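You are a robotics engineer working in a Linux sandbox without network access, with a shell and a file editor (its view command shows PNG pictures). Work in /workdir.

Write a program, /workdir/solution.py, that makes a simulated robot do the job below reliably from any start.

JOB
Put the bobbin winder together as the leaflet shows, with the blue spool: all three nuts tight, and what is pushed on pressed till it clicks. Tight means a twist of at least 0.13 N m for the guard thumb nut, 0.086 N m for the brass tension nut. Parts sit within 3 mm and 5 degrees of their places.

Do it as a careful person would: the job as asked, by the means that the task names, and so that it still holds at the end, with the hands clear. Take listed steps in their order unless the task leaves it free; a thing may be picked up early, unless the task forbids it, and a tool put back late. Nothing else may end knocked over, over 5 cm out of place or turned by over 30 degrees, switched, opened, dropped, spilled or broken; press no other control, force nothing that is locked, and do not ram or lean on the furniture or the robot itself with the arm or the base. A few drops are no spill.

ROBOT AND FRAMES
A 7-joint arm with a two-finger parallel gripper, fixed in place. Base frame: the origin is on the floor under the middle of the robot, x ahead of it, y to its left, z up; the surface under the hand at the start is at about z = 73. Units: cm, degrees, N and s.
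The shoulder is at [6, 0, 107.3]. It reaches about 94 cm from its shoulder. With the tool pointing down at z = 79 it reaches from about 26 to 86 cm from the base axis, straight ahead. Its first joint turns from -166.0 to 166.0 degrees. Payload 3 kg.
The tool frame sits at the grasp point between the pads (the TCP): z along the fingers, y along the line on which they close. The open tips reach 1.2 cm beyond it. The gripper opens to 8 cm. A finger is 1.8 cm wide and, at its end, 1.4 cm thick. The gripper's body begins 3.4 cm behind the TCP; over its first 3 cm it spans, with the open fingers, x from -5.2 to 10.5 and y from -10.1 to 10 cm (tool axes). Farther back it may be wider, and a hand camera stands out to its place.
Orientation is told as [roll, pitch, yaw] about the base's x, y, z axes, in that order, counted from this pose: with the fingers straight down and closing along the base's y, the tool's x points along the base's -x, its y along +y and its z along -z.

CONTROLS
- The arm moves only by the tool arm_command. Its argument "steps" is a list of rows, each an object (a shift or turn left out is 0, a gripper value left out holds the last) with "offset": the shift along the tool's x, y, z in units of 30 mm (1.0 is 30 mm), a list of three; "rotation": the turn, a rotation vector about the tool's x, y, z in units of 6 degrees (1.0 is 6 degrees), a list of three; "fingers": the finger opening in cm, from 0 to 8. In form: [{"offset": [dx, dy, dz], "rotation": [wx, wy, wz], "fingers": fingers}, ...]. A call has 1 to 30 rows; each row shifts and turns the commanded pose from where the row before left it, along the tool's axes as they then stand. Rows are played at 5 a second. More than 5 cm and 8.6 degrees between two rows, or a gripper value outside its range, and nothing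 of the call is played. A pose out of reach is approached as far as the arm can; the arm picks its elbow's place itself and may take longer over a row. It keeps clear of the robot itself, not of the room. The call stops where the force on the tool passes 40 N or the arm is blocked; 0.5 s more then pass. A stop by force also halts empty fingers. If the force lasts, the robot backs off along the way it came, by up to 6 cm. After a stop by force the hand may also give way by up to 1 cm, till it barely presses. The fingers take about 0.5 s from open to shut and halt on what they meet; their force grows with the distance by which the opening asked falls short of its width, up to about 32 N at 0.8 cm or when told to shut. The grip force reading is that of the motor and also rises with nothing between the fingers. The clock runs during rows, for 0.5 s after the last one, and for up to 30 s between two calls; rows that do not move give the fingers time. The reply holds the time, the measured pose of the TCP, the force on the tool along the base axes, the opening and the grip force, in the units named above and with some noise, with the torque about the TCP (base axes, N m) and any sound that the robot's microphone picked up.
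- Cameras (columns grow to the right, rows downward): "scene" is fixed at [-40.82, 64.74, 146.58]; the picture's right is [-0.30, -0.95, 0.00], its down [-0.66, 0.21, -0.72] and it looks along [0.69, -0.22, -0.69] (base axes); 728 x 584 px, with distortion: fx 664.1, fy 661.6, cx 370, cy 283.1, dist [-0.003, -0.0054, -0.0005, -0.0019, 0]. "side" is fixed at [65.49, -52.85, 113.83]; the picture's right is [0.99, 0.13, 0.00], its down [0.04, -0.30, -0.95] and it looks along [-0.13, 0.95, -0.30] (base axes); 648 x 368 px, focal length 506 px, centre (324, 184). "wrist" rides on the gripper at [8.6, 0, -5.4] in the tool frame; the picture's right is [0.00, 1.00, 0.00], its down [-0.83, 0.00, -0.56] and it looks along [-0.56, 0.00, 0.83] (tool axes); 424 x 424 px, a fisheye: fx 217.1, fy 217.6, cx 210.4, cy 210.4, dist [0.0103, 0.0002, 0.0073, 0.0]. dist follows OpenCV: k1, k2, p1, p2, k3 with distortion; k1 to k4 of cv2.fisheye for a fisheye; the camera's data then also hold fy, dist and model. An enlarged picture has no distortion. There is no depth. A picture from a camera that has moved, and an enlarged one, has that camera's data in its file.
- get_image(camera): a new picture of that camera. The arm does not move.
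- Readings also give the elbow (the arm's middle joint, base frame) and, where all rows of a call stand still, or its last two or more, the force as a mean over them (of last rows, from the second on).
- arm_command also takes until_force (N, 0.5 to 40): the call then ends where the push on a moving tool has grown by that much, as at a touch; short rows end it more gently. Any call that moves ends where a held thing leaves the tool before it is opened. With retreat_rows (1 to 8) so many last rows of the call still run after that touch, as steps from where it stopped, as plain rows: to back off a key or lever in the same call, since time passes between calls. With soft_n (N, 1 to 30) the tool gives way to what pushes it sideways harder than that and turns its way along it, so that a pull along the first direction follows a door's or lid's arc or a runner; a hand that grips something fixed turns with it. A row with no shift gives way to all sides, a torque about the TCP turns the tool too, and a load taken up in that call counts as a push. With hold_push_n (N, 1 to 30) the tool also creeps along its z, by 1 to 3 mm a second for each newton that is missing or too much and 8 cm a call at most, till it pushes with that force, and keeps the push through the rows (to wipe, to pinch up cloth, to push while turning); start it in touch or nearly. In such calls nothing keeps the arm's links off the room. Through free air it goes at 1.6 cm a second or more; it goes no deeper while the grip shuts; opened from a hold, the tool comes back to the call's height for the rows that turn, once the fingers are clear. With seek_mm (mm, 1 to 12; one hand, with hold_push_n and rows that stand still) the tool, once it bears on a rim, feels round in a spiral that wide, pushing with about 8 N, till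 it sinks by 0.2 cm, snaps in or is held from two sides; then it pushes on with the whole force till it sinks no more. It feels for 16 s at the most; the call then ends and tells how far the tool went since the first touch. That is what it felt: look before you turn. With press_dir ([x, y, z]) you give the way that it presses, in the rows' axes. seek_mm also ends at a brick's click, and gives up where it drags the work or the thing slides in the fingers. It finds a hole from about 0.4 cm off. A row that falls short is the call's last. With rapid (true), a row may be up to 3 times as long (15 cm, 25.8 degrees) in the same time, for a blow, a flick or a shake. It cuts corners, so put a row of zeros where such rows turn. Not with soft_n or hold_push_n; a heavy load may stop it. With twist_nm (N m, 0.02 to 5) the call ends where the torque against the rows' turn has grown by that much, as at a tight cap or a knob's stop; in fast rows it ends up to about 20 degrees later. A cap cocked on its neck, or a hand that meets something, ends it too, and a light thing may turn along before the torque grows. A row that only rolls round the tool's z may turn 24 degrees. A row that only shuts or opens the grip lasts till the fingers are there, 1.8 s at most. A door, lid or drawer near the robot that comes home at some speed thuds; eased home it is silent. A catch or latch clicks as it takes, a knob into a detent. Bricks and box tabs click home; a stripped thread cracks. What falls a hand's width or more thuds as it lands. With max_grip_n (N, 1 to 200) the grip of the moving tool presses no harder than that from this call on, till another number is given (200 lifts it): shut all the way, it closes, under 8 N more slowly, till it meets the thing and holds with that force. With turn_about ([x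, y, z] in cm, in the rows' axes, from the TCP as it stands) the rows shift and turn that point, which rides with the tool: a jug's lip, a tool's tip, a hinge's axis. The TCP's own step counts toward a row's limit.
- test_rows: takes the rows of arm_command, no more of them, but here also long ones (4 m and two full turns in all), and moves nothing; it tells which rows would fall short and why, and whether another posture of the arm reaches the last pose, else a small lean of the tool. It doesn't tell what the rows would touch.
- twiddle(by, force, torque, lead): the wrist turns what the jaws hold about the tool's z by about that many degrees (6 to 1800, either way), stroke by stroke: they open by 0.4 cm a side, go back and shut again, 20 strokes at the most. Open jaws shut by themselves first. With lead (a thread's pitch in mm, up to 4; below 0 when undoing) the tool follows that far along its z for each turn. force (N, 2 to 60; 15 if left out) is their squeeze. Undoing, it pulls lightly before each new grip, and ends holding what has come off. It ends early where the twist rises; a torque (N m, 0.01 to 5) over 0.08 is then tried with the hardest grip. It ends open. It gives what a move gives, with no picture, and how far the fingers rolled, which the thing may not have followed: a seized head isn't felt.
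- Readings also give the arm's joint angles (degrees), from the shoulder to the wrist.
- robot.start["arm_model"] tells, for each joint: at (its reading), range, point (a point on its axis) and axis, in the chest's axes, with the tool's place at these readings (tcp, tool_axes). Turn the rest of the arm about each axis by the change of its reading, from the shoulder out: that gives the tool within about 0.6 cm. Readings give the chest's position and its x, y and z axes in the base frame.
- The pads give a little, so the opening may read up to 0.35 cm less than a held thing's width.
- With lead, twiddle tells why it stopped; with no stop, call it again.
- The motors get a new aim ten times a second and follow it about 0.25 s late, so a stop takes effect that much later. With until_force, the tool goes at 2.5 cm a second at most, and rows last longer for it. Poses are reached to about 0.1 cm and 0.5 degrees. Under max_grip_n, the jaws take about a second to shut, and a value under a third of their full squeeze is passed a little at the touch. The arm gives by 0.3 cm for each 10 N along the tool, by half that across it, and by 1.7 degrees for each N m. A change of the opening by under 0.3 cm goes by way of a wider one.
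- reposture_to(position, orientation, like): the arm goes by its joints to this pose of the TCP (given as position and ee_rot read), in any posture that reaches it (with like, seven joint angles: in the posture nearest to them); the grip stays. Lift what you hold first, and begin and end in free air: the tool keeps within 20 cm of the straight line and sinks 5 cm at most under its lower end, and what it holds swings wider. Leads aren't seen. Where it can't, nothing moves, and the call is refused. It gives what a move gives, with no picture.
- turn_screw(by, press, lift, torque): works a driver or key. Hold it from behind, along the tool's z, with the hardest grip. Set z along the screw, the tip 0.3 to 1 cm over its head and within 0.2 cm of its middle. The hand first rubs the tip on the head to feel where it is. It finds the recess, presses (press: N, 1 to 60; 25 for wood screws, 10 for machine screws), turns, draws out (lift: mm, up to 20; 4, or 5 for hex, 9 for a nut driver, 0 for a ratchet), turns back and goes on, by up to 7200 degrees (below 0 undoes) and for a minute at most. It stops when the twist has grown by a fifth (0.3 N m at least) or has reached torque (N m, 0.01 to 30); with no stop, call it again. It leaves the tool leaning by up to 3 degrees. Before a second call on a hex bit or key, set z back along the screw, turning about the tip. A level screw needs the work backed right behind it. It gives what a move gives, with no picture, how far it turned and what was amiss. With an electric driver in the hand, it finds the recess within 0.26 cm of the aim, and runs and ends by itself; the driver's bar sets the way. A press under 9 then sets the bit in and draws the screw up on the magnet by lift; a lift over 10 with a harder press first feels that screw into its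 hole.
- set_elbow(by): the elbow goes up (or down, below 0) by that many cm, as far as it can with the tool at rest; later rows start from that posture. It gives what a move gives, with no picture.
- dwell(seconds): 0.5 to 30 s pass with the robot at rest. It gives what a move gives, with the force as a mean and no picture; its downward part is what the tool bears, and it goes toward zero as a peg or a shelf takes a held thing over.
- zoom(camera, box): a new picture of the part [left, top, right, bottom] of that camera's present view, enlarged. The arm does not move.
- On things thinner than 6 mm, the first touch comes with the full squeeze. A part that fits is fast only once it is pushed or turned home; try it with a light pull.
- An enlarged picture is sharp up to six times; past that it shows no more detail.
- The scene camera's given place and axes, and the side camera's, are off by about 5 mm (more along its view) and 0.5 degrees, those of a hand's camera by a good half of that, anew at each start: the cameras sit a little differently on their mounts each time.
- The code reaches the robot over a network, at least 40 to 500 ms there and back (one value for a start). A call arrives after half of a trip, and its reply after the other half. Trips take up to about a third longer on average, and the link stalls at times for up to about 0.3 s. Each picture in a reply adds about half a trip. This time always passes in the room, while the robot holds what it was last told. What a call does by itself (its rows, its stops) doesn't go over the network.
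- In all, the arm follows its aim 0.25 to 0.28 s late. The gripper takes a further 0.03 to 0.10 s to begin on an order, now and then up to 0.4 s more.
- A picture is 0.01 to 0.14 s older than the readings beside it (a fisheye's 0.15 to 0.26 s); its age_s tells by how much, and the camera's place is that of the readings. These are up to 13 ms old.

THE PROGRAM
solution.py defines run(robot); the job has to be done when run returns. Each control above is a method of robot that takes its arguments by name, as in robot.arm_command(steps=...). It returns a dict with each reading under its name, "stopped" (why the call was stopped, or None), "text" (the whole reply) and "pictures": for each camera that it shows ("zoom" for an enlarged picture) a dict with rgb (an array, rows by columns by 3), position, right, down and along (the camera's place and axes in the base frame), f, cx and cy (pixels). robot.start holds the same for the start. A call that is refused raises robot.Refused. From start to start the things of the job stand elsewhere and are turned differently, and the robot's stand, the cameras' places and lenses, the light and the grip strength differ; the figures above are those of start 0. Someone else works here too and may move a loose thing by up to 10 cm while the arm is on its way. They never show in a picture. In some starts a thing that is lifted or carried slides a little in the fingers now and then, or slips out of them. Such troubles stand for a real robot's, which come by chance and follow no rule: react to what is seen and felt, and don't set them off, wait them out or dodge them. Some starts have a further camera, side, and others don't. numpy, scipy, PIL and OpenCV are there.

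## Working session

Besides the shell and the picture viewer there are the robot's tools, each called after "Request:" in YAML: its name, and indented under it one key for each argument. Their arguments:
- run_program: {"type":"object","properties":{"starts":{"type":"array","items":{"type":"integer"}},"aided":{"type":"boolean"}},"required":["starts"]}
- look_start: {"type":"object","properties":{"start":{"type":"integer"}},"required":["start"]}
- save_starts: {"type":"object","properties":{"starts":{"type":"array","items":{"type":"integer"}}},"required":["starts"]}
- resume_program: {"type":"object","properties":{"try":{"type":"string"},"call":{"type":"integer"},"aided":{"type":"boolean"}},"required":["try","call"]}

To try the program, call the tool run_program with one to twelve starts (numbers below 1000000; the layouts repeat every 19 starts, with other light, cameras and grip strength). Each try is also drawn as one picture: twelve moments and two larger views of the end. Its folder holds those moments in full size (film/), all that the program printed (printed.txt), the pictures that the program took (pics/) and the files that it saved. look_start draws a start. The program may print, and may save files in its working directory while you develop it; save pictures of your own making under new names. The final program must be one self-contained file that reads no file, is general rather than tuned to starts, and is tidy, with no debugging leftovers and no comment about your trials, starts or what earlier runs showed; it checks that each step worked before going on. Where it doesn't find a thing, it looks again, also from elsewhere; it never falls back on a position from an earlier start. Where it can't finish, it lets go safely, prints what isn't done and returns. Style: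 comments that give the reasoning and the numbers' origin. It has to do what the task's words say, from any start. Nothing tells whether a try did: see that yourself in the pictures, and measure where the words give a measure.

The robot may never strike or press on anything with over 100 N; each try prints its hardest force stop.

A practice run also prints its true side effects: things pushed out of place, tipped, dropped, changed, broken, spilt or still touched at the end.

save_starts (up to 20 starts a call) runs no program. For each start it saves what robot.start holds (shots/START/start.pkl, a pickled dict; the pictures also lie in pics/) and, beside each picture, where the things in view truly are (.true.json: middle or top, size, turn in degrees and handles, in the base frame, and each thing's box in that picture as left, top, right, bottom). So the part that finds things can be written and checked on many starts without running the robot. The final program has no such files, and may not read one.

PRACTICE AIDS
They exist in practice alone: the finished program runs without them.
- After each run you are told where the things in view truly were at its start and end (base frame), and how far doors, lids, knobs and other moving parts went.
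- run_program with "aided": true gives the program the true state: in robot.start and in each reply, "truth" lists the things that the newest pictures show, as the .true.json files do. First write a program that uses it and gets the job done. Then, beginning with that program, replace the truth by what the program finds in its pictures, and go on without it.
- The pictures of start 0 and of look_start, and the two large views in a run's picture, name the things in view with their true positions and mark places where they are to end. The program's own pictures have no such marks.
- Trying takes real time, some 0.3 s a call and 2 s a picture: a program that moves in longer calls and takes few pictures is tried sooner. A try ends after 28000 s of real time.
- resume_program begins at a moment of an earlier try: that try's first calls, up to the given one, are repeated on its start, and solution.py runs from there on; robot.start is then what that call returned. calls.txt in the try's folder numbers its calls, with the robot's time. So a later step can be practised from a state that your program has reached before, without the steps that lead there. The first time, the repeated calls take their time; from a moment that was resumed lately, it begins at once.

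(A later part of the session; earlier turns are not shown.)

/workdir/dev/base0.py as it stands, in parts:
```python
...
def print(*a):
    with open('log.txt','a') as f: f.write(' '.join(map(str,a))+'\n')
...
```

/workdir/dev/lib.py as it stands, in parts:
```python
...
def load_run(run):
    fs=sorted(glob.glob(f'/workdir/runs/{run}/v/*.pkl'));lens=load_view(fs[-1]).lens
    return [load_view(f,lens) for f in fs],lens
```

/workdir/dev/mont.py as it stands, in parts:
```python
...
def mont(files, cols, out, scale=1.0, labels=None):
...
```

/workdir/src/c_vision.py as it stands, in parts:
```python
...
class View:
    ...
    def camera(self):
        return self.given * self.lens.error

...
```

```bash
cd /workdir && cat src/c_vision.py src/e_arm.py
```

```text
# ----------------------------------------------------------------------------------------------
# Fitting shapes to the edges in the wrist camera's pictures.
# ----------------------------------------------------------------------------------------------

class Lens:
    """The wrist camera on its mount. `error` is how it truly sits, relative to its given place."""

    def __init__(self, picture, tool):
        self.data = {key: picture[key] for key in ('f', 'fy', 'cx', 'cy', 'dist')}
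        self.side = picture['rgb'].shape[0]
        self.given = tool.inverse() * camera_pose(picture)
        self.error = Pose()

    @property
    def mount(self):
        return self.given * self.error

    def box(self, point, half):
        """The zoom box that shows `half` cm round a point given in the camera's frame."""
        rim = (point[:2] + half * np.array([(-1, 0), (0, -1), (1, 0), (0, 1)])) / max(point[2], 1.0)
        c = self.data
        matrix = np.array([[c['f'], 0, c['cx']], [0, c['fy'], c['cy']], [0, 0, 1]])
        uv = cv2.fisheye.distortPoints(rim[None], matrix, np.asarray(c['dist'], float))[0]
        low = np.clip(np.round([uv[0, 0], uv[1, 1]]), 0, self.side - 24)
        high = np.clip(np.round([uv[2, 0], uv[3, 1]]), low + 24, self.side)
        return [int(v) for v in (*low, *high)]


def camera_pose(picture):
    axes = np.stack([picture['right'], picture['down'], picture['along']], 1)
    u, _, v = np.linalg.svd(axes)
    return Pose(picture['position'], u @ v)


class View:
    """An enlarged wrist picture, which has no distortion, and where it was taken from."""

    def __init__(self, picture, lens, gap):
        self.rgb, self.lens, self.gap = picture['rgb'], lens, gap
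        self.f, self.centre = picture['f'], np.array([picture['cx'], picture['cy']]) - PIXEL_MIDDLE
        self.given = camera_pose(picture)
        self.tool = self.given * lens.given.inverse()
        self.blockers = []          # (shape, pose) of what is known to stand in the way
        self._smooth = None

    @property
    def camera(self):
        return self.given * self.lens.error

    @property
    def smooth(self):
        if self._smooth is None:
            self._smooth = cv2.GaussianBlur(self.rgb.astype(np.float32), (0, 0), 0.7)
        return self._smooth

    def project(self, points):
        q = self.camera.local(points)
        return self.centre + self.f * q[..., :2] / np.maximum(q[..., 2:], 0.1)

    def rays(self, uv):
        q = (np.asarray(uv, float) - self.centre) / self.f
        return np.concatenate([q, np.ones_like(q[..., :1])], -1) @ self.camera.R.T

    def on_plane(self, uv, z):
        rays, eye = self.rays(uv), self.camera.p
        return eye + rays * (z - eye[2]) / np.minimum(rays[..., 2:], -1e-3)

    def scale(self, point):
        """Pixels to the cm at a point."""
        return self.f / max(self.camera.local(point)[2], 0.1)

    def inside(self, uv, margin=2):
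        return ((uv >= margin) & (uv <= np.array(self.rgb.shape[1::-1]) - 1 - margin)).all(-1)

    def blocked(self, points, skip=None):
        """Which points the fingers, or a known thing other than `skip`, hide."""
        eye = self.camera.p
        hidden = finger_shape(self.gap).hides(self.tool.local(points), self.tool.local(eye), 0.03)
        for shape, pose in self.blockers:
            if shape is not skip:
                hidden |= shape.hides(pose.local(points), pose.local(eye), -0.03)
        return hidden

    def colours(self, uv):
        uv = np.asarray(uv, np.float32).reshape(len(uv), -1, 2)
        return cv2.remap(self.smooth, uv, None, cv2.INTER_LINEAR, borderMode=cv2.BORDER_REPLICATE)

    def outline(self, shape, pose):
        """The shape's visible edge points: in space, in the picture, and their normals there."""
        points, tangents = shape.edges(pose.local(self.camera.p))
        points, tangents = pose(points), tangents @ pose.R.T
        uv = self.project(points)
        along = self.project(points + 0.01 * tangents) - uv
        length = np.linalg.norm(along, axis=1)
        # A line that points at the camera has no direction in the picture.
        keep = self.inside(uv) & (length > 0.002 * self.scale(pose.p))
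        keep[keep] = ~self.blocked(points[keep], shape)
        normals = along[keep][:, ::-1] * (1, -1) / length[keep, None]
        return points[keep], uv[keep], normals

    def edge_offsets(self, uv, normals, reach):
        """For each point, the offset along its normal to the likeliest edge, and that edge's
        strength from 0 to 1."""
        steps = np.arange(-int(np.ceil(reach)) - 2, int(np.ceil(reach)) + 3)
        line = uv[:, None] + steps[:, None] * normals[:, None]
        aside = 1.5 * normals[:, None, ::-1] * (1, -1)
        profile = (self.colours(line - aside) + self.colours(line) + self.colours(line + aside)) / 3
        slope = (profile[:, 2:] - profile[:, :-2]) / 2 / (profile.mean(1, keepdims=True) + DARK)
        contrast = np.linalg.norm(slope @ CONTRAST.T, axis=2)
        before, here, after = contrast[:, :-2], contrast[:, 1:-1], contrast[:, 2:]
        strength = here ** 2 / (here ** 2 + FAINT ** 2) * ((here >= before) & (here > after))
        liking = np.sqrt(here) * strength * np.exp(-0.5 * (steps[2:-2] / reach) ** 2 * 2)
        rows, best = np.arange(len(uv)), liking.argmax(1)
        a, b, c = before[rows, best], here[rows, best], after[rows, best]
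        return steps[2:-2][best] + np.clip((a - c) / (2 * (a - 2 * b + c) - 1e-9), -0.5, 0.5), strength[rows, best]


PIXEL_MIDDLE = 0.0
DARK = 10.0         # grey levels added before dividing by brightness, so that grain in the dark isn't an edge
FAINT = 0.015       # the relative change per pixel of an edge that counts half; wood grain stays below it
# Brightness and two colour differences; colour counts double because shadows hardly change it.
CONTRAST = np.array([[0.33, 0.34, 0.33], [1.4, -1.4, 0.0], [0.0, -1.2, 1.2]], np.float32)


def edge_equations(view, shape, pose, reach):
    """One equation for each edge point: gradient . shift of the point = offset, with a weight."""
    points, uv, normals = view.outline(shape, pose)
    if not len(points):
        return np.zeros((0, 3)), np.zeros((0, 3)), np.zeros(0), np.zeros(0)
    offsets, strength = view.edge_offsets(uv, normals, reach)
    camera = view.camera
    q = camera.local(points)
    gradient = np.column_stack([normals, -(normals * q[:, :2]).sum(1) / q[:, 2]]) * view.f / q[:, 2:]
    return points, gradient @ camera.R.T, offsets, strength


def robust_step(jacobian, offsets, strength, scale, stiffness, pull):
    """Least squares that shrugs off stray edges; `stiffness` ties the step to `pull`."""
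    step = np.zeros(jacobian.shape[1])
    for tolerance in (2 * scale, scale, scale):
        weight = strength / (1 + ((offsets - jacobian @ step) / tolerance) ** 2) ** 2
        weighted = jacobian.T * weight / max(scale, 1.0) ** 2
        step = np.linalg.solve(weighted @ jacobian + np.diag(stiffness), weighted @ offsets + stiffness * pull)
    return step


FREE = (1.0, 1.0, 1.0, 20.0, 20.0, 20.0)        # how far a fit may go: shifts and turns, in base axes
UPRIGHT = (1.0, 1.0, 1.0, 1e-3, 1e-3, 20.0)
RESTING = (1.0, 1.0, 1e-4, 1e-3, 1e-3, 20.0)


def fit(views, shape, pose, freedom=FREE, reach=0.2):
    """The pose near the given one at which the shape's edges lie on the pictures' edges."""
    start, stiffness = pose, 1 / np.square(freedom)
    pixels = reach * max(view.scale(pose.p) for view in views)
    for width in [*np.geomspace(max(pixels, 2.5), 2.5, 5), 2.0]:
        parts = [edge_equations(view, shape, pose, width) for view in views]
        points, gradient, offsets, strength = (np.concatenate(part) for part in zip(*parts))
        middle = pose(shape.middle)
        jacobian = np.hstack([gradient, np.radians(cross(points - middle, gradient))])
        pull = np.concatenate([start(shape.middle) - middle, turn_vector(start.R @ pose.R.T)])
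        step = robust_step(jacobian, offsets, strength, width / 3, stiffness, pull)
        pose = pose.turned(step[3:], middle).shifted(step[:3])
    return pose


def agreement(views, shape, pose):
    """The share of the shape's edges that the pictures bear out, and how many were in sight."""
    parts = [edge_equations(view, shape, pose, 2.0)[2:] for view in views]
    offsets, strength = (np.concatenate(part) for part in zip(*parts))
    return float((strength * np.exp(-0.5 * (offsets / 1.2) ** 2)).sum() / max(len(offsets), 1)), len(offsets)


def calibrate(views, shape, pose, reaches):
    """Fits an upright shape and the camera's error on its mount together. The views have to differ
    in the hand's turn and lean, since only that tells the one from the other."""
    lens = views[0].lens
    stiffness = 1 / np.square([2, 2, 2, 1e-3, 1e-3, 20, 0.3, 0.3, 0.3, 0.4, 0.4, 0.4])
    for reach in reaches:
        rows = []
        for view in views:
            width = max(reach * view.scale(pose.p), 2.0)
            points, gradient, offsets, strength = edge_equations(view, shape, pose, width)
            camera = view.camera
            jacobian = np.hstack([gradient, np.radians(cross(points - pose.p, gradient)), -gradient @ camera.R,
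                                  -np.radians(cross(points - camera.p, gradient)) @ camera.R])
            rows.append((jacobian * 2 / width, offsets * 2 / width, strength))
        pull = np.concatenate([np.zeros(6), -lens.error.p, -turn_vector(lens.error.R)])
        step = robust_step(*(np.concatenate(part) for part in zip(*rows)), 0.7, stiffness, pull)
        pose = pose.turned(step[3:6]).shifted(step[:3])
        lens.error = lens.error * Pose(step[6:9], turn(step[9:]))
    return pose


def finger_shape(gap, known={}):
    """The two fingers at an opening, in the tool's frame."""
    gap = round(gap, 2)
    if gap not in known:
        # The task's 1.8 cm by 1.4 cm at the end; the thicker part behind it as the side camera shows it.
        steps = [(0.0, 1.45, -0.95, 0.95, 0.9), (1.1, 2.1, -1.7, -0.95, 0.95), (1.3, 2.65, -3.8, -1.7, 1.05)]
        known[gap] = Shape(boxes=[(0, side * (gap + a + b) / 2, z0, z1, half, (b - a) / 2)
                                  for a, b, z0, z1, half in steps for side in (-1, 1)], spacing=1.0)
    return known[gap]


# ----------------------------------------------------------------------------------------------
# Moving the arm.
# ----------------------------------------------------------------------------------------------

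ROW_SHIFT, ROW_TURN = 4.5, 8.0      # a little under the 5 cm and 8.6 degrees that a row may have
ROWS_A_CALL = 30
# Joint 7 ends at -209 and 119 degrees and reads about azimuth - yaw, so the hand's yaw counted
# from the arm's direction (its twist) can run from -119 to 209; this keeps clear of both ends.
TWIST_RANGE = (-105.0, 195.0)


class Stuck(Exception):
    """An attempt didn't work; the message says why."""


def hand_pose(p, yaw, lean=0.0):
    """The tool pointing down at a yaw; `lean` swings the fingers away from the camera's side."""
    return Pose(p, turn(Z * yaw) @ TOOL_DOWN @ turn(-Y * lean))


def twist_and_tilt(tool):
    """A tool's orientation as its twist and the rotation vector of its tilt, both from the arm's direction."""
    R = turn(-Z * azimuth(tool.p)) @ tool.R
    tilt = swing(-Z, R[:, 2])
    return wrap(bearing(-(tilt.T @ R)[:, 0]), np.mean(TWIST_RANGE)), turn_vector(tilt)


def within_reach(tool):
    """A quick guess at whether the arm can hold a pose; test_rows has the last word."""
    twist, _ = twist_and_tilt(tool)
    # From robot.start['arm_model']: joint 7 is 21 cm behind the TCP and 8.8 cm from the wrist's
    # middle, which gets 72 cm from the shoulder with the elbow straight.
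    back = tool.p - 21.0 * tool.axis - SHOULDER
    along = back @ tool.axis
    stretch = np.hypot(along, norm(back - along * tool.axis) - 8.8)
    return TWIST_RANGE[0] <= twist <= TWIST_RANGE[1] and 27.0 < stretch < STRETCH


STRETCH = 71.3


def straight(a, b, step=ROW_SHIFT, turn_step=ROW_TURN):
    """Poses along the straight way from a to b, without a."""
    w = turn_vector(b.R @ a.R.T)
    count = int(max(norm(b.p - a.p) / step, norm(w) / turn_step)) + 1
    return [Pose(a.p + s * (b.p - a.p), turn(s * w) @ a.R) for s in np.arange(1, count + 1) / count]


def arc(a, b):
    """Poses from a to b round the robot, turning the hand the way that joint 7 allows."""
    ends = [np.array([azimuth(t.p), radius(t.p), t.p[2], twist, *tilt])
            for t in (a, b) for twist, tilt in [twist_and_tilt(t)]]
    ends[1][0] = wrap(ends[1][0], ends[0][0])

    def at(s):
        direction, r, z, twist, *tilt = ends[0] + s * (ends[1] - ends[0])
        return Pose(flat(SHOULDER) + r * heading(direction) + z * Z,
                    turn(Z * direction) @ turn(tilt) @ turn(Z * twist) @ TOOL_DOWN)

    probes = [at(s) for s in np.linspace(0, 1, 13)]
    longest = max(max(norm(v.p - u.p) / ROW_SHIFT, norm(turn_vector(v.R @ u.R.T)) / ROW_TURN)
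                  for u, v in zip(probes, probes[1:]))
    count = int(12 * longest) + 1
    return [at(s) for s in np.arange(1, count + 1) / count]


def rows_along(start, poses):
    rows = []
    for before, after in zip([start, *poses], poses):
        rows.append({'offset': (before.local(after.p) / 3).tolist(),
                     'rotation': (turn_vector(before.R.T @ after.R) / 6).tolist()})
    return rows


def tool_pose(reading):
    return Pose(reading['position'],
                Rotation.from_euler('xyz', reading['ee_rot'], degrees=True).as_matrix() @ TOOL_DOWN)


class Arm:
    """The robot's controls in terms of poses, with the newest readings."""

    def __init__(self, robot):
        self.robot, self.reading = robot, robot.start
        self.lens = Lens(robot.start['pictures']['wrist'], self.tool)
        self.opening = self.gap

    @property
    def tool(self):
        return tool_pose(self.reading)

    @property
    def gap(self):
        return self.reading['finger_gap']

    def call(self, control, **arguments):
        self.reading = getattr(self.robot, control)(**arguments)
        return self.reading

    def follow(self, poses, fingers=None, rest=0, **options):
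        """Moves through the poses and stands still for `rest` rows. Returns why it stopped, or None."""
        rows = rows_along(self.tool, poses) + [{'offset': [0, 0, 0]} for _ in range(rest)]
        if fingers is not None:
            rows[0]['fingers'] = self.opening = float(np.clip(fingers, 0, 8))
        for first in range(0, len(rows), ROWS_A_CALL):
            if self.call('arm_command', steps=rows[first:first + ROWS_A_CALL], **options)['stopped']:
                break
        return self.reading['stopped']

    def line(self, goal, step=ROW_SHIFT, **options):
        return self.follow(straight(self.tool, goal, step), **options)

    def look(self, point, half):
        """An enlarged wrist picture that shows `half` cm round a point."""
        box = self.lens.box((self.tool * self.lens.mount).local(point), half)
        return View(self.robot.zoom(camera='wrist', box=box)['pictures']['zoom'], self.lens, self.gap)

    def viewpoint(self, point, yaw, lean, distance, off_axis=0.0):
        """The tool's pose at which the camera sees a point `off_axis` degrees above its picture's middle."""
        camera = hand_pose((0, 0, 0), yaw, lean) * self.lens.mount
        return hand_pose(point - camera(distance * turn(X * off_axis) @ Z), yaw, lean)
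```

```bash
cd /workdir && cat dev/build.sh dev/hooks.py dev/lib.py dev/pfit.py dev/mont.py; cat /tmp/g.py; cat /tmp/t.py; ls dev runs
```

```text
#!/bin/bash
# usage: build.sh [extra files...]
cd /workdir; cat src/*.py "$@" > solution.py; python3 -m py_compile solution.py && wc -l solution.py


# ---- development hooks (not in the final program) ----
import pickle, time, os, sys
from PIL import Image
np.set_printoptions(precision=2, suppress=True, linewidth=200)
_T0 = time.time()
def log(*a):
    with open('log.txt', 'a') as f: f.write(' '.join(str(round(x, 2)) if isinstance(x, float) else str(x) for x in a) + '\n')
_N = [0]
def _wrap_arm():
    call0, look0, init0 = Arm.call, Arm.look, Arm.__init__
    def init(self, robot):
        init0(self, robot)
        pickle.dump({k: v for k, v in robot.start.items() if k != 'pictures'} | {'pictures': {'wrist': robot.start['pictures'].get('wrist')}}, open('start.pkl', 'wb'))
    def call(self, control, **a):
        r = call0(self, control, **a)
        _N[0] += 1
        known = ('t', 'position', 'ee_rot', 'ft_force', 'wrist_torque', 'finger_gap', 'grip_force', 'joint angles', 'elbow', 'chest', 'joints allow')
        extra = [l for l in r['text'].split('\n') if not l.startswith(tuple(k + (':' if k not in ('chest', 'joints allow') else '') for k in known))]
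        b = {k: (len(v) if k == 'steps' else (round(v, 2) if isinstance(v, float) else v)) for k, v in a.items()}
        f = [s['fingers'] for s in a.get('steps', []) if 'fingers' in s]
        log('   #%d t=%.0f' % (_N[0], r['t']), control.replace('arm_command', 'mv'), b, ('f=%.2f' % f[0]) if f else '', r['position'], r['ee_rot'], 'F', r['ft_force'], 'gap', r['finger_gap'], r['grip_force'], extra or '')
        return r
    def look(self, point, half):
        box = self.lens.box((self.tool * self.lens.mount).local(point), half)
        r = self.robot.zoom(camera='wrist', box=box); p = r['pictures']['zoom']
        _N[0] += 1
        v = View(p, self.lens, self.gap); v.n = _N[0]
        os.makedirs('v', exist_ok=True)
        pickle.dump(dict(p, rgb=cv2.imencode('.png', p['rgb'])[1], gap=self.gap, point=np.array(point), half=half, truth=r.get('truth'), tag=TAG[0],
                         error=(self.lens.error.p, self.lens.error.R), given=(self.lens.given.p, self.lens.given.R)), open('v/%04d.pkl' % _N[0], 'wb'))
        log('   #%d look' % _N[0], TAG[0], np.array(point), half)
        return v
    Arm.call, Arm.look, Arm.__init__ = call, look, init
TAG = ['']
_wrap_arm()
import glob,pickle,sys,os
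for _f in sorted(glob.glob('/workdir/src/*.py')): exec(compile(open(_f).read(),_f,'exec'))
sys.path.insert(0,'/workdir/dev')
from mont import mont
def tool_of(r): return Pose(r['position'],Rotation.from_euler('xyz',r['ee_rot'],degrees=True).as_matrix()@TOOL_DOWN)
def old_views(run,start):
    st=pickle.load(open(f'/workdir/shots/{start}/start.pkl','rb'))
    lens=Lens(st['pictures']['wrist'],tool_of(st))
    S=pickle.load(open(f'/workdir/runs/{run}/shots.pkl','rb'))
    return {s['name']:View(s,lens,8.0) for s in S if s['name']!='fish'},lens,S[0].get('truth')
def draw(view,items,k=2,crop=None):
    im=cv2.resize(view.rgb,None,fx=k,fy=k,interpolation=cv2.INTER_CUBIC)
    for shape,pose in items:
        _,uv,n=view.outline(shape,pose)
        for u in uv: cv2.circle(im,(int(round(((u[0]+.5)*k-.5)*4)),int(round(((u[1]+.5)*k-.5)*4))),3,(0,255,0),-1,cv2.LINE_AA,2)
    if crop is not None:
        c=(view.project(crop[0])*k).astype(int);h=int(crop[1]*view.scale(crop[0])*k)
        im=cv2.copyMakeBorder(im,h,h,h,h,cv2.BORDER_CONSTANT);c=np.clip(c,0,im.shape[0]-2*h-1)
        im=cv2.resize(im[c[1]:c[1]+2*h,c[0]:c[0]+2*h],(crop[2],crop[2]),interpolation=cv2.INTER_AREA)
    return im
np.set_printoptions(precision=3,suppress=True,linewidth=160)
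def load_view(f,lens=None):
    d=pickle.load(open(f,'rb'));d['rgb']=cv2.imdecode(d['rgb'],1)
    if lens is None:
        lens=Lens.__new__(Lens);lens.given=Pose(*d['given']);lens.error=Pose(*d['error'])
    v=View(d,lens,d['gap']);v.d=d;v.tag=d['tag'];v.n=int(os.path.basename(f)[:4]);return v
def load_run(run):
    fs=sorted(glob.glob(f'/workdir/runs/{run}/v/*.pkl'));lens=load_view(fs[-1]).lens
    return [load_view(f,lens) for f in fs],lens
exec(open('/workdir/dev/lib.py').read())
from scipy.spatial import cKDTree
def pfit(groups,build,par,reaches,free=(1,1,1,1e-3,1e-3,20),lens_free=False,fixed=(),sd=.15,ffree=False):
    """groups: list of [views,pose]; shared shape parameters."""
    keys=[k for k in par if k not in fixed];par0=dict(par);par=dict(par);n=len(keys);G=len(groups)
    for reach in reaches:
        sh=build(par);alt=[build(dict(par,**{k:par[k]+.002})) for k in keys];rows=[]
        for gi,(views,pose) in enumerate(groups):
            for v in views:
                w=max(reach*v.scale(pose.p),2.5)
                P,g,o,s=edge_equations(v,sh,pose,w)
                if not len(P): continue
                J=np.zeros((len(P),n+13*G));eye=pose.local(v.camera.p);L=pose.local(P)
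                for j,a in enumerate(alt):
                    Q=a.edges(eye)[0];d,i=cKDTree(Q).query(L);D=(Q[i]-L)/.002;D[d>.02]=0
                    J[:,j]=((D@pose.R.T)*g).sum(1)
                c=v.camera;b=n+13*gi
                q=c.local(P)
                J[:,b:b+13]=np.hstack([g,np.radians(cross(P-pose.p,g)),-g@c.R,-np.radians(cross(P-c.p,g))@c.R,((g@c.R)[:,:2]*q[:,:2]).sum(1,keepdims=True)])
                rows.append((J*2.5/w,o*2.5/w,s))
        st=np.array([sd]*n+([*free]+([.3]*3+[.4]*3 if lens_free else [1e-6]*6)+[.01 if ffree else 1e-8])*G)**-2.
        pull=np.zeros(n+13*G);pull[:n]=[par0[k]-par[k] for k in keys]
        x=robust_step(*(np.concatenate(p) for p in zip(*rows)),.8,st,pull)
        for j,k in enumerate(keys): par[k]+=x[j]
        for gi,gp in enumerate(groups):
            y=x[n+13*gi:n+13*gi+13];gp[1]=gp[1].turned(y[3:6]).shifted(y[:3])
            if lens_free: l=gp[0][0].lens;l.error=l.error*Pose(y[6:9],turn(y[9:12]))
            if ffree:
                for v in gp[0]: v.f*=1+y[12]
    return par
def show(par): return ' '.join('%s=%.3f'%kv for kv in par.items())
import sys
from PIL import Image, ImageDraw
def mont(files, cols, out, scale=1.0, labels=None):
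    ims=[Image.open(f).convert('RGB') if isinstance(f,str) else (f if isinstance(f,Image.Image) else Image.fromarray(f)) for f in files]
    w=int(max(i.width for i in ims)*scale);h=int(max(i.height for i in ims)*scale)
    rows=(len(ims)+cols-1)//cols
    W=Image.new('RGB',(w*cols,h*rows))
    for k,m in enumerate(ims):
        if scale!=1: m=m.resize((int(m.width*scale),int(m.height*scale)),Image.LANCZOS)
        W.paste(m,((k%cols)*w,(k//cols)*h))
        t=labels[k] if labels else (files[k][-28:] if isinstance(files[k],str) else str(k))
        ImageDraw.Draw(W).text(((k%cols)*w+3,(k//cols)*h+3),t,fill=(255,255,0))
    W.save(out)
if __name__=='__main__':
    mont(sys.argv[4:],int(sys.argv[1]),sys.argv[3],float(sys.argv[2]))
exec(open('/workdir/dev/pfit.py').read())
par=dict(x0=-8.55,y0=3.0,x1=0.,y1=3.,x2=10.35,y2=3.,x3=2.55,y3=3.,x4=6.2,y4=3.,x5=-6.05,y5=-4.3,x6=.5,y6=-4.55,x7=7.6,y7=-4.25,
 h0=1.35,r0=.9,o0=.43,h6=1.4,r6=.9,o6=.43,hs=3.,rs=.3,ts=.22,hp=1.4,fp=.5,fh=.15,rp=.29,tp=.12,hw=1.75,fw=.6,hk=1.4,fk=.6,ht=4.1,bt=.8,rt=.9)
def build(p):
    A=lambda i:(p['x%d'%i],p['y%d'%i])
    stud=lambda h:[(h-.1,p['rs']),(h,p['rs'],p['ts'])]
    pin=lambda h,f:[(p['fh'],f),(h-.25,p['rp']),(h,p['rp'],p['tp'])]
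    return Shape(lathe((p['h0'],p['r0']),at=A(0))+lathe(*stud(p['hs']),at=A(1))+lathe(*stud(p['hs']),at=A(2))+lathe(*pin(p['hp'],p['fp']),at=A(3))+lathe(*pin(p['hw'],p['fw']),at=A(4))
      +lathe((p['bt'],p['rt']),*stud(p['ht']),at=A(5))+lathe((p['h6'],p['r6']),at=A(6))+lathe(*pin(p['hk'],p['fk']),at=A(7)),holes=[(*A(0),p['h0'],p['o0'],1),(*A(6),p['h6'],p['o6'],1)],spacing=.12)
groups=[];L=[]
for run in ('008_start12','008_start31'):
    V,lens=load_run(run);L.append(lens);vs=[v for v in V if v.tag[:4]=='body']
    pose=calibrate(vs,build(par),standing([38.1,40.2,77],158),[.5,.5,.4,.3,.3,.2,.2,.1,.1])
    groups.append([vs,pose])
par=pfit(groups,build,par,[.12,.1,.08,.06,.04,.03,.03],lens_free=True,fixed=('x1','y1','y2'))
print(show(par))
for (vs,pose),l in zip(groups,L):
    print(pose.p,pose.yaw,l.error.p,turn_vector(l.error.R),agreement(vs,build(par),pose))
    res=[]
    for v in vs:
        P,g,o,s=edge_equations(v,build(par),pose,5);c=v.camera
        res.append(robust_step(g@c.R[:,:2],o,s,1.5,np.ones(2)*1e-3,np.zeros(2)))
    print('per view shifts mm rms',np.sqrt(np.mean(np.square(res),0))*10, np.abs(res).max()*10)
pickle.dump([(l.error.p,l.error.R) for l in L],open('/tmp/lens.pkl','wb'))
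vs,pose=groups[0]
mont([draw(v,[(build(par),pose)],k=2,crop=(v.d['point'],2.4,440)) for v in vs[15:23]+vs[31:39]],4,'/tmp/a.png')
f0=[g[0][0].f for g in groups]
p2=pfit(groups,build,par,[.04,.03,.03],lens_free=True,fixed=('x1','y1','y2'),ffree=True);print(show(p2),[g[0][0].f/f for g,f in zip(groups,f0)],[g[1].p for g in groups])
import json,glob,pickle,numpy as np
for s in range(19):
    T={}
    for f in glob.glob(f'shots/{s}/pics/*.true.json'):
        for t in json.load(open(f))['things']:
            T[(t['name'],tuple(t['centre']))]=t
    d=pickle.load(open(f'shots/{s}/start.pkl','rb'))
    print('START',s,d['position'],d['ee_rot'],d['chest position'],list(d['pictures']), [ (np.round(p['position']).tolist(),p['rgb'].shape[:2],p['f']) for p in d['pictures'].values()])
    for k,t in sorted(T.items()):
        print('   %-20s'%t['name'],t['centre'],'r=%.0f'%np.hypot(t['centre'][0]-6,t['centre'][1]),t['yaw'],'TILT %d'%t['tilt'] if t['tilt'] else '',t['foot_top_z'], t['size'] if s==0 or t['name'] in('spool cap',) else '', [x for x in t if x not in('name','centre','size','yaw','tilt','foot_top_z','box')] or '')
dev:
base0.py
build.sh
hooks.py
lib.py
mont.py
pfit.py

runs:
002_start0
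003_start0
004_start12
005_start0
006_start0
006_start12
006_start16
006_start2
007_start0
007_start16
007_start2
008_start12
008_start31
```

View /workdir/start0/pics/000_scene.png

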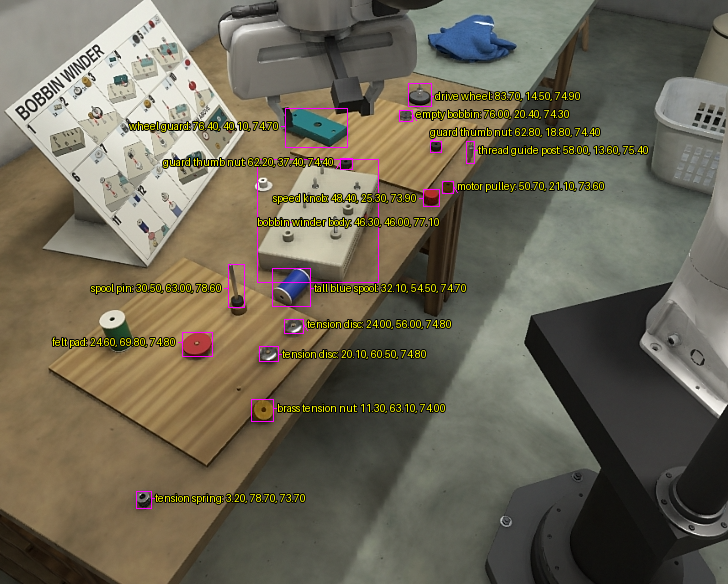

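```bash
cd /workdir && ls pics start0/pics shots/0 shots/0/pics; ls runs/008_start12 runs/004_start12 runs/003_start0 runs/002_start0; python3 - <<'E'
exec(open('/workdir/dev/lib.py').read())
V,l=load_run('008_start12')
for v in V: print(v.n,v.tag,v.d['point'],v.d['half'],round(v.f),v.camera.p)
E
```

```text
pics:

shots/0:
pics
start.pkl

shots/0/pics:
000_scene.json
000_scene.png
000_scene.true.json
000_side.json
000_side.png
000_side.true.json
000_wrist.json
000_wrist.png
000_wrist.true.json

start0/pics:
000_scene.json
000_scene.png
000_side.json
000_side.png
000_wrist.json
000_wrist.png
runs/002_start0:
body_scene.png
body_side.png
body_wrist.png
calls.txt
film
film.png
leaf.png
leaf1.png
leaf2.png
leaf3.png
leaf4.png
leaf_scene.png
pics
printed.txt
solution.py

runs/003_start0:
calls.txt
film
film.png
pics
printed.txt
solution.py

runs/004_start12:
brass_tension_nut14_0.png
brass_tension_nut14_1.png
calls.txt
drive_wheel1_0.png
drive_wheel1_1.png
empty_bobbin11_0.png
empty_bobbin11_1.png
felt_pad6_0.png
felt_pad6_1.png
film
film.png
guard_thumb_nut10_0.png
guard_thumb_nut10_1.png
guard_thumb_nut9_0.png
guard_thumb_nut9_1.png
motor_pulley8_0.png
motor_pulley8_1.png
pics
printed.txt
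shots.pkl
solution.py
speed_knob12_0.png
speed_knob12_1.png
spool_pin15_0.png
spool_pin15_1.png
tall_blue_spool7_0.png
tall_blue_spool7_1.png
tension_disc3_0.png
tension_disc3_1.png
tension_disc4_0.png
tension_disc4_1.png
tension_spring5_0.png
tension_spring5_1.png
thread_guide_post13_0.png
thread_guide_post13_1.png
wheel_guard2_0.png
wheel_guard2_1.png

runs/008_start12:
calls.txt
film
film.png
log.txt
pics
printed.txt
solution.py
start.pkl
v
2 body0 [44.904 34.216 78.2  ] 3.0 1582 [ 32.14  32.33 105.4 ]
3 body2 [27.38  41.296 79.   ] 3.0 1531 [ 32.14  32.33 105.39]
4 body5 [45.32  41.921 79.2  ] 3.0 1582 [ 32.14  32.33 105.39]
5 body6 [39.341 44.606 78.   ] 3.0 1582 [ 32.14  32.33 105.39]
6 body7 [32.645 46.988 77.7  ] 3.0 1582 [ 32.14  32.33 105.39]
8 body0 [44.904 34.216 78.2  ] 3.0 1582 [24.36 23.13 90.19]
9 body2 [27.38  41.296 79.   ] 3.0 1323 [24.36 23.13 90.19]
10 body5 [45.32  41.921 79.2  ] 3.0 1582 [24.36 23.13 90.19]
11 body6 [39.341 44.606 78.   ] 3.0 1582 [24.36 23.13 90.19]
12 body7 [32.645 46.988 77.7  ] 3.0 1582 [24.36 23.13 90.19]
14 body0 [44.904 34.216 78.2  ] 3.0 1564 [ 35.22  37.08 100.87]
15 body2 [27.38  41.296 79.   ] 3.0 1425 [ 35.22  37.08 100.87]
16 body5 [45.32  41.921 79.2  ] 3.0 1554 [ 35.22  37.08 100.86]
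17 body6 [39.341 44.606 78.   ] 3.0 1582 [ 35.23  37.08 100.86]
18 body7 [32.645 46.988 77.7  ] 3.0 1582 [ 35.22  37.08 100.86]
20 body0 [44.904 34.216 78.2  ] 3.0 1582 [29.39 47.07 93.67]
21 body1 [36.976 37.418 79.   ] 3.0 1308 [29.39 47.07 93.66]
22 body2 [27.38  41.296 79.   ] 3.0 814 [29.39 47.07 93.66]
23 body3 [34.612 38.374 77.7  ] 3.0 1269 [29.39 47.07 93.67]
24 body4 [31.228 39.741 77.8  ] 3.0 1106 [29.39 47.07 93.67]
25 body5 [45.32  41.921 79.2  ] 3.0 1406 [29.39 47.07 93.67]
26 body6 [39.341 44.606 78.   ] 3.0 1243 [29.39 47.07 93.66]
27 body7 [32.645 46.988 77.7  ] 3.0 976 [29.39 47.07 93.67]
29 body0 [44.904 34.216 78.2  ] 3.0 1403 [34.97 39.87 96.56]
30 body1 [36.976 37.418 79.   ] 3.0 1128 [34.97 39.87 96.56]
31 body2 [27.38  41.296 79.   ] 3.0 819 [34.97 39.88 96.56]
32 body3 [34.612 38.374 77.7  ] 3.0 1132 [34.97 39.88 96.56]
33 body4 [31.228 39.741 77.8  ] 3.0 1034 [34.97 39.88 96.56]
34 body5 [45.32  41.921 79.2  ] 3.0 1392 [34.97 39.88 96.56]
35 body6 [39.341 44.606 78.   ] 3.0 1292 [34.97 39.87 96.56]
36 body7 [32.645 46.988 77.7  ] 3.0 1021 [34.97 39.88 96.56]
38 body0 [44.904 34.216 78.2  ] 3.0 873 [43.31 27.38 91.29]
39 body1 [36.976 37.418 79.   ] 3.0 1168 [43.31 27.38 91.29]
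40 body2 [27.38  41.296 79.   ] 3.0 1451 [43.31 27.39 91.29]
41 body3 [34.612 38.374 77.7  ] 3.0 1311 [43.31 27.39 91.29]
42 body4 [31.228 39.741 77.8  ] 3.0 1422 [43.31 27.39 91.29]
43 body5 [45.32  41.921 79.2  ] 3.0 1184 [43.31 27.39 91.29]
44 body6 [39.341 44.606 78.   ] 3.0 1512 [43.31 27.39 91.29]
45 body7 [32.645 46.988 77.7  ] 3.0 1582 [43.31 27.39 91.29]
47 body0 [44.904 34.216 78.2  ] 3.0 940 [48.88 38.41 93.49]
48 body1 [36.976 37.418 79.   ] 3.0 1292 [48.88 38.41 93.49]
49 body2 [27.38  41.296 79.   ] 3.0 1582 [48.88 38.41 93.49]
50 body3 [34.612 38.374 77.7  ] 3.0 1448 [48.88 38.41 93.49]
51 body4 [31.228 39.741 77.8  ] 3.0 1582 [48.88 38.41 93.49]
52 body5 [45.32  41.921 79.2  ] 3.0 946 [48.88 38.41 93.49]
53 body6 [39.341 44.606 78.   ] 3.0 1278 [48.88 38.41 93.49]
54 body7 [32.645 46.988 77.7  ] 3.0 1554 [48.88 38.41 93.49]
56 body0 [44.904 34.216 78.2  ] 3.0 1267 [41.11 44.06 96.41]
57 body1 [36.976 37.418 79.   ] 3.0 1328 [41.11 44.06 96.41]
58 body2 [27.38  41.296 79.   ] 3.0 1363 [41.11 44.06 96.41]
59 body3 [34.612 38.374 77.7  ] 3.0 1434 [41.11 44.06 96.41]
60 body4 [31.228 39.741 77.8  ] 3.0 1434 [41.11 44.06 96.41]
61 body5 [45.32  41.921 79.2  ] 3.0 971 [41.11 44.06 96.41]
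62 body6 [39.341 44.606 78.   ] 3.0 1157 [41.11 44.06 96.41]
63 body7 [32.645 46.988 77.7  ] 3.0 1190 [41.11 44.06 96.41]
66 motor pulley8 [66.9 -1.4 73.6] 1.9 1582 [58.97 -1.45 91.67]
68 motor pulley8 [66.9 -1.4 73.6] 1.9 1582 [45.26 -0.85 86.49]
70 motor pulley8 [66.9 -1.4 73.6] 1.9 1582 [ 62.1  -14.24  87.81]
72 drive wheel1 [71.   3.3 74.9] 3.5 1186 [62.56  2.88 92.96]
74 drive wheel1 [71.   3.3 74.9] 3.5 1490 [49.76  2.04 87.78]
76 drive wheel1 [71.   3.3 74.9] 3.5 1188 [66.95 -9.83 89.3 ]
78 empty bobbin11 [66.5 10.5 74.3] 1.9 1582 [58.25  9.01 92.65]
80 empty bobbin11 [66.5 10.5 74.3] 1.9 1582 [45.3   7.15 87.35]
82 empty bobbin11 [66.5 10.5 74.3] 1.9 1582 [64.02 -3.13 88.48]
84 socket [71.6 17.  74.5] 2.5 1582 [63.8  14.87 92.69]
86 socket [71.6 17.  74.5] 2.5 1582 [50.87 11.7  87.45]
88 socket [71.6 17.  74.5] 2.5 1582 [70.13  3.17 88.64]
90 wheel guard2 [46.3 11.1 74.7] 8.819999999999999 574 [36.75  8.22 97.6 ]
92 wheel guard2 [46.3 11.1 74.7] 8.819999999999999 615 [27.24  5.87 93.17]
94 wheel guard2 [46.3 11.1 74.7] 8.819999999999999 574 [44.95 -6.23 92.63]
96 thread guide post13 [65.2 17.1 74.4] 3.29 1258 [57.35 14.61 92.55]
98 thread guide post13 [65.2 17.1 74.4] 3.29 1582 [44.62 11.37 87.04]
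100 thread guide post13 [65.2 17.1 74.4] 3.29 1276 [64.26  3.16 88.77]
102 speed knob12 [70.4 21.6 74.7] 1.9599999999999997 1582 [62.59 19.14 93.07]
104 speed knob12 [70.4 21.6 74.7] 1.9599999999999997 1582 [49.75 14.95 87.43]
106 speed knob12 [70.4 21.6 74.7] 1.9599999999999997 1582 [70.42  7.55 89.14]
108 guard thumb nut10 [53.3 24.5 74.4] 1.9 1582 [46.25 20.94 92.72]
110 guard thumb nut10 [53.3 24.5 74.4] 1.9 1582 [33.85 14.33 87.09]
112 guard thumb nut10 [53.3 24.5 74.4] 1.9 1582 [55.24 10.71 88.82]
114 spool pin15 [20.4 53.6 78.6] 6.4399999999999995 808 [ 17.79  44.11 101.64]
116 spool pin15 [20.4 53.6 78.6] 6.4399999999999995 800 [14.75 32.81 91.15]
118 spool pin15 [20.4 53.6 78.6] 6.4399999999999995 802 [34.65 43.52 96.49]
120 cap [20.7 61.8 74.5] 2.5 1582 [19.15 53.74 92.57]
122 cap [20.7 61.8 74.5] 2.5 1582 [15.31 41.2  87.29]
124 cap [20.7 61.8 74.5] 2.5 1582 [32.58 54.03 89.15]
126 tension disc3 [14.4 46.2 74.8] 1.9 1582 [12.74 38.2  92.88]
128 tension disc3 [14.4 46.2 74.8] 1.9 1582 [10.51 25.06 88.05]
130 tension disc3 [14.4 46.2 74.8] 1.9 1582 [26.28 39.27 88.83]
132 felt pad6 [14.  60.  74.8] 2.8 1515 [12.9  51.81 93.01]
134 felt pad6 [14.  60.  74.8] 2.8 1582 [11.18 39.03 87.52]
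136 felt pad6 [14.  60.  74.8] 2.8 1515 [26.26 53.27 89.21]
138 tension disc4 [10.1 50.4 74.8] 1.9 1582 [ 9.59 42.43 93.2 ]
140 tension disc4 [10.1 50.4 74.8] 1.9 1582 [ 8.08 29.15 87.9 ]
142 tension disc4 [10.1 50.4 74.8] 1.9 1582 [23.03 44.68 88.99]
144 brass tension nut14 [ 0.6 62.6 74.4] 1.9 1582 [ 1.59 54.35 92.46]
146 brass tension nut14 [ 0.6 62.6 74.4] 1.9 1582 [ 2.23 41.3  87.14]
148 brass tension nut14 [ 0.6 62.6 74.4] 1.9 1582 [13.64 59.09 88.74]
150 tension spring5 [ 0.3 54.9 74.5] 1.9 1582 [ 1.   46.56 92.57]
152 tension spring5 [ 0.3 54.9 74.5] 1.9 1582 [ 2.51 34.1  87.2 ]
154 tension spring5 [ 0.3 54.9 74.5] 1.9 1582 [14.06 51.3  89.11]
156 tall blue spool7 [-7.3 64.2 75.6] 3.6399999999999997 1139 [-5.83 56.49 93.85]
158 tall blue spool7 [-7.3 64.2 75.6] 3.6399999999999997 1445 [-2.79 43.1  88.25]
160 tall blue spool7 [-7.3 64.2 75.6] 3.6399999999999997 1155 [ 6.4  62.17 89.97]
```

```bash
cd /workdir && python3 - <<'E'
exec(open('/workdir/dev/lib.py').read())
V,l=load_run('008_start12')
vs=[v for v in V if v.n>64]
mont([v.rgb for v in vs[:24]],6,'/tmp/a.png',0.75,[v.tag for v in vs[:24]])
mont([v.rgb for v in vs[24:]],6,'/tmp/b.png',0.75,[v.tag for v in vs[24:]])
E
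python3 dev/mont.py 2 1 /tmp/c.png runs/002_start0/leaf1.png runs/002_start0/leaf2.png runs/002_start0/leaf3.png runs/002_start0/leaf4.png
```

```text
(no output)
```

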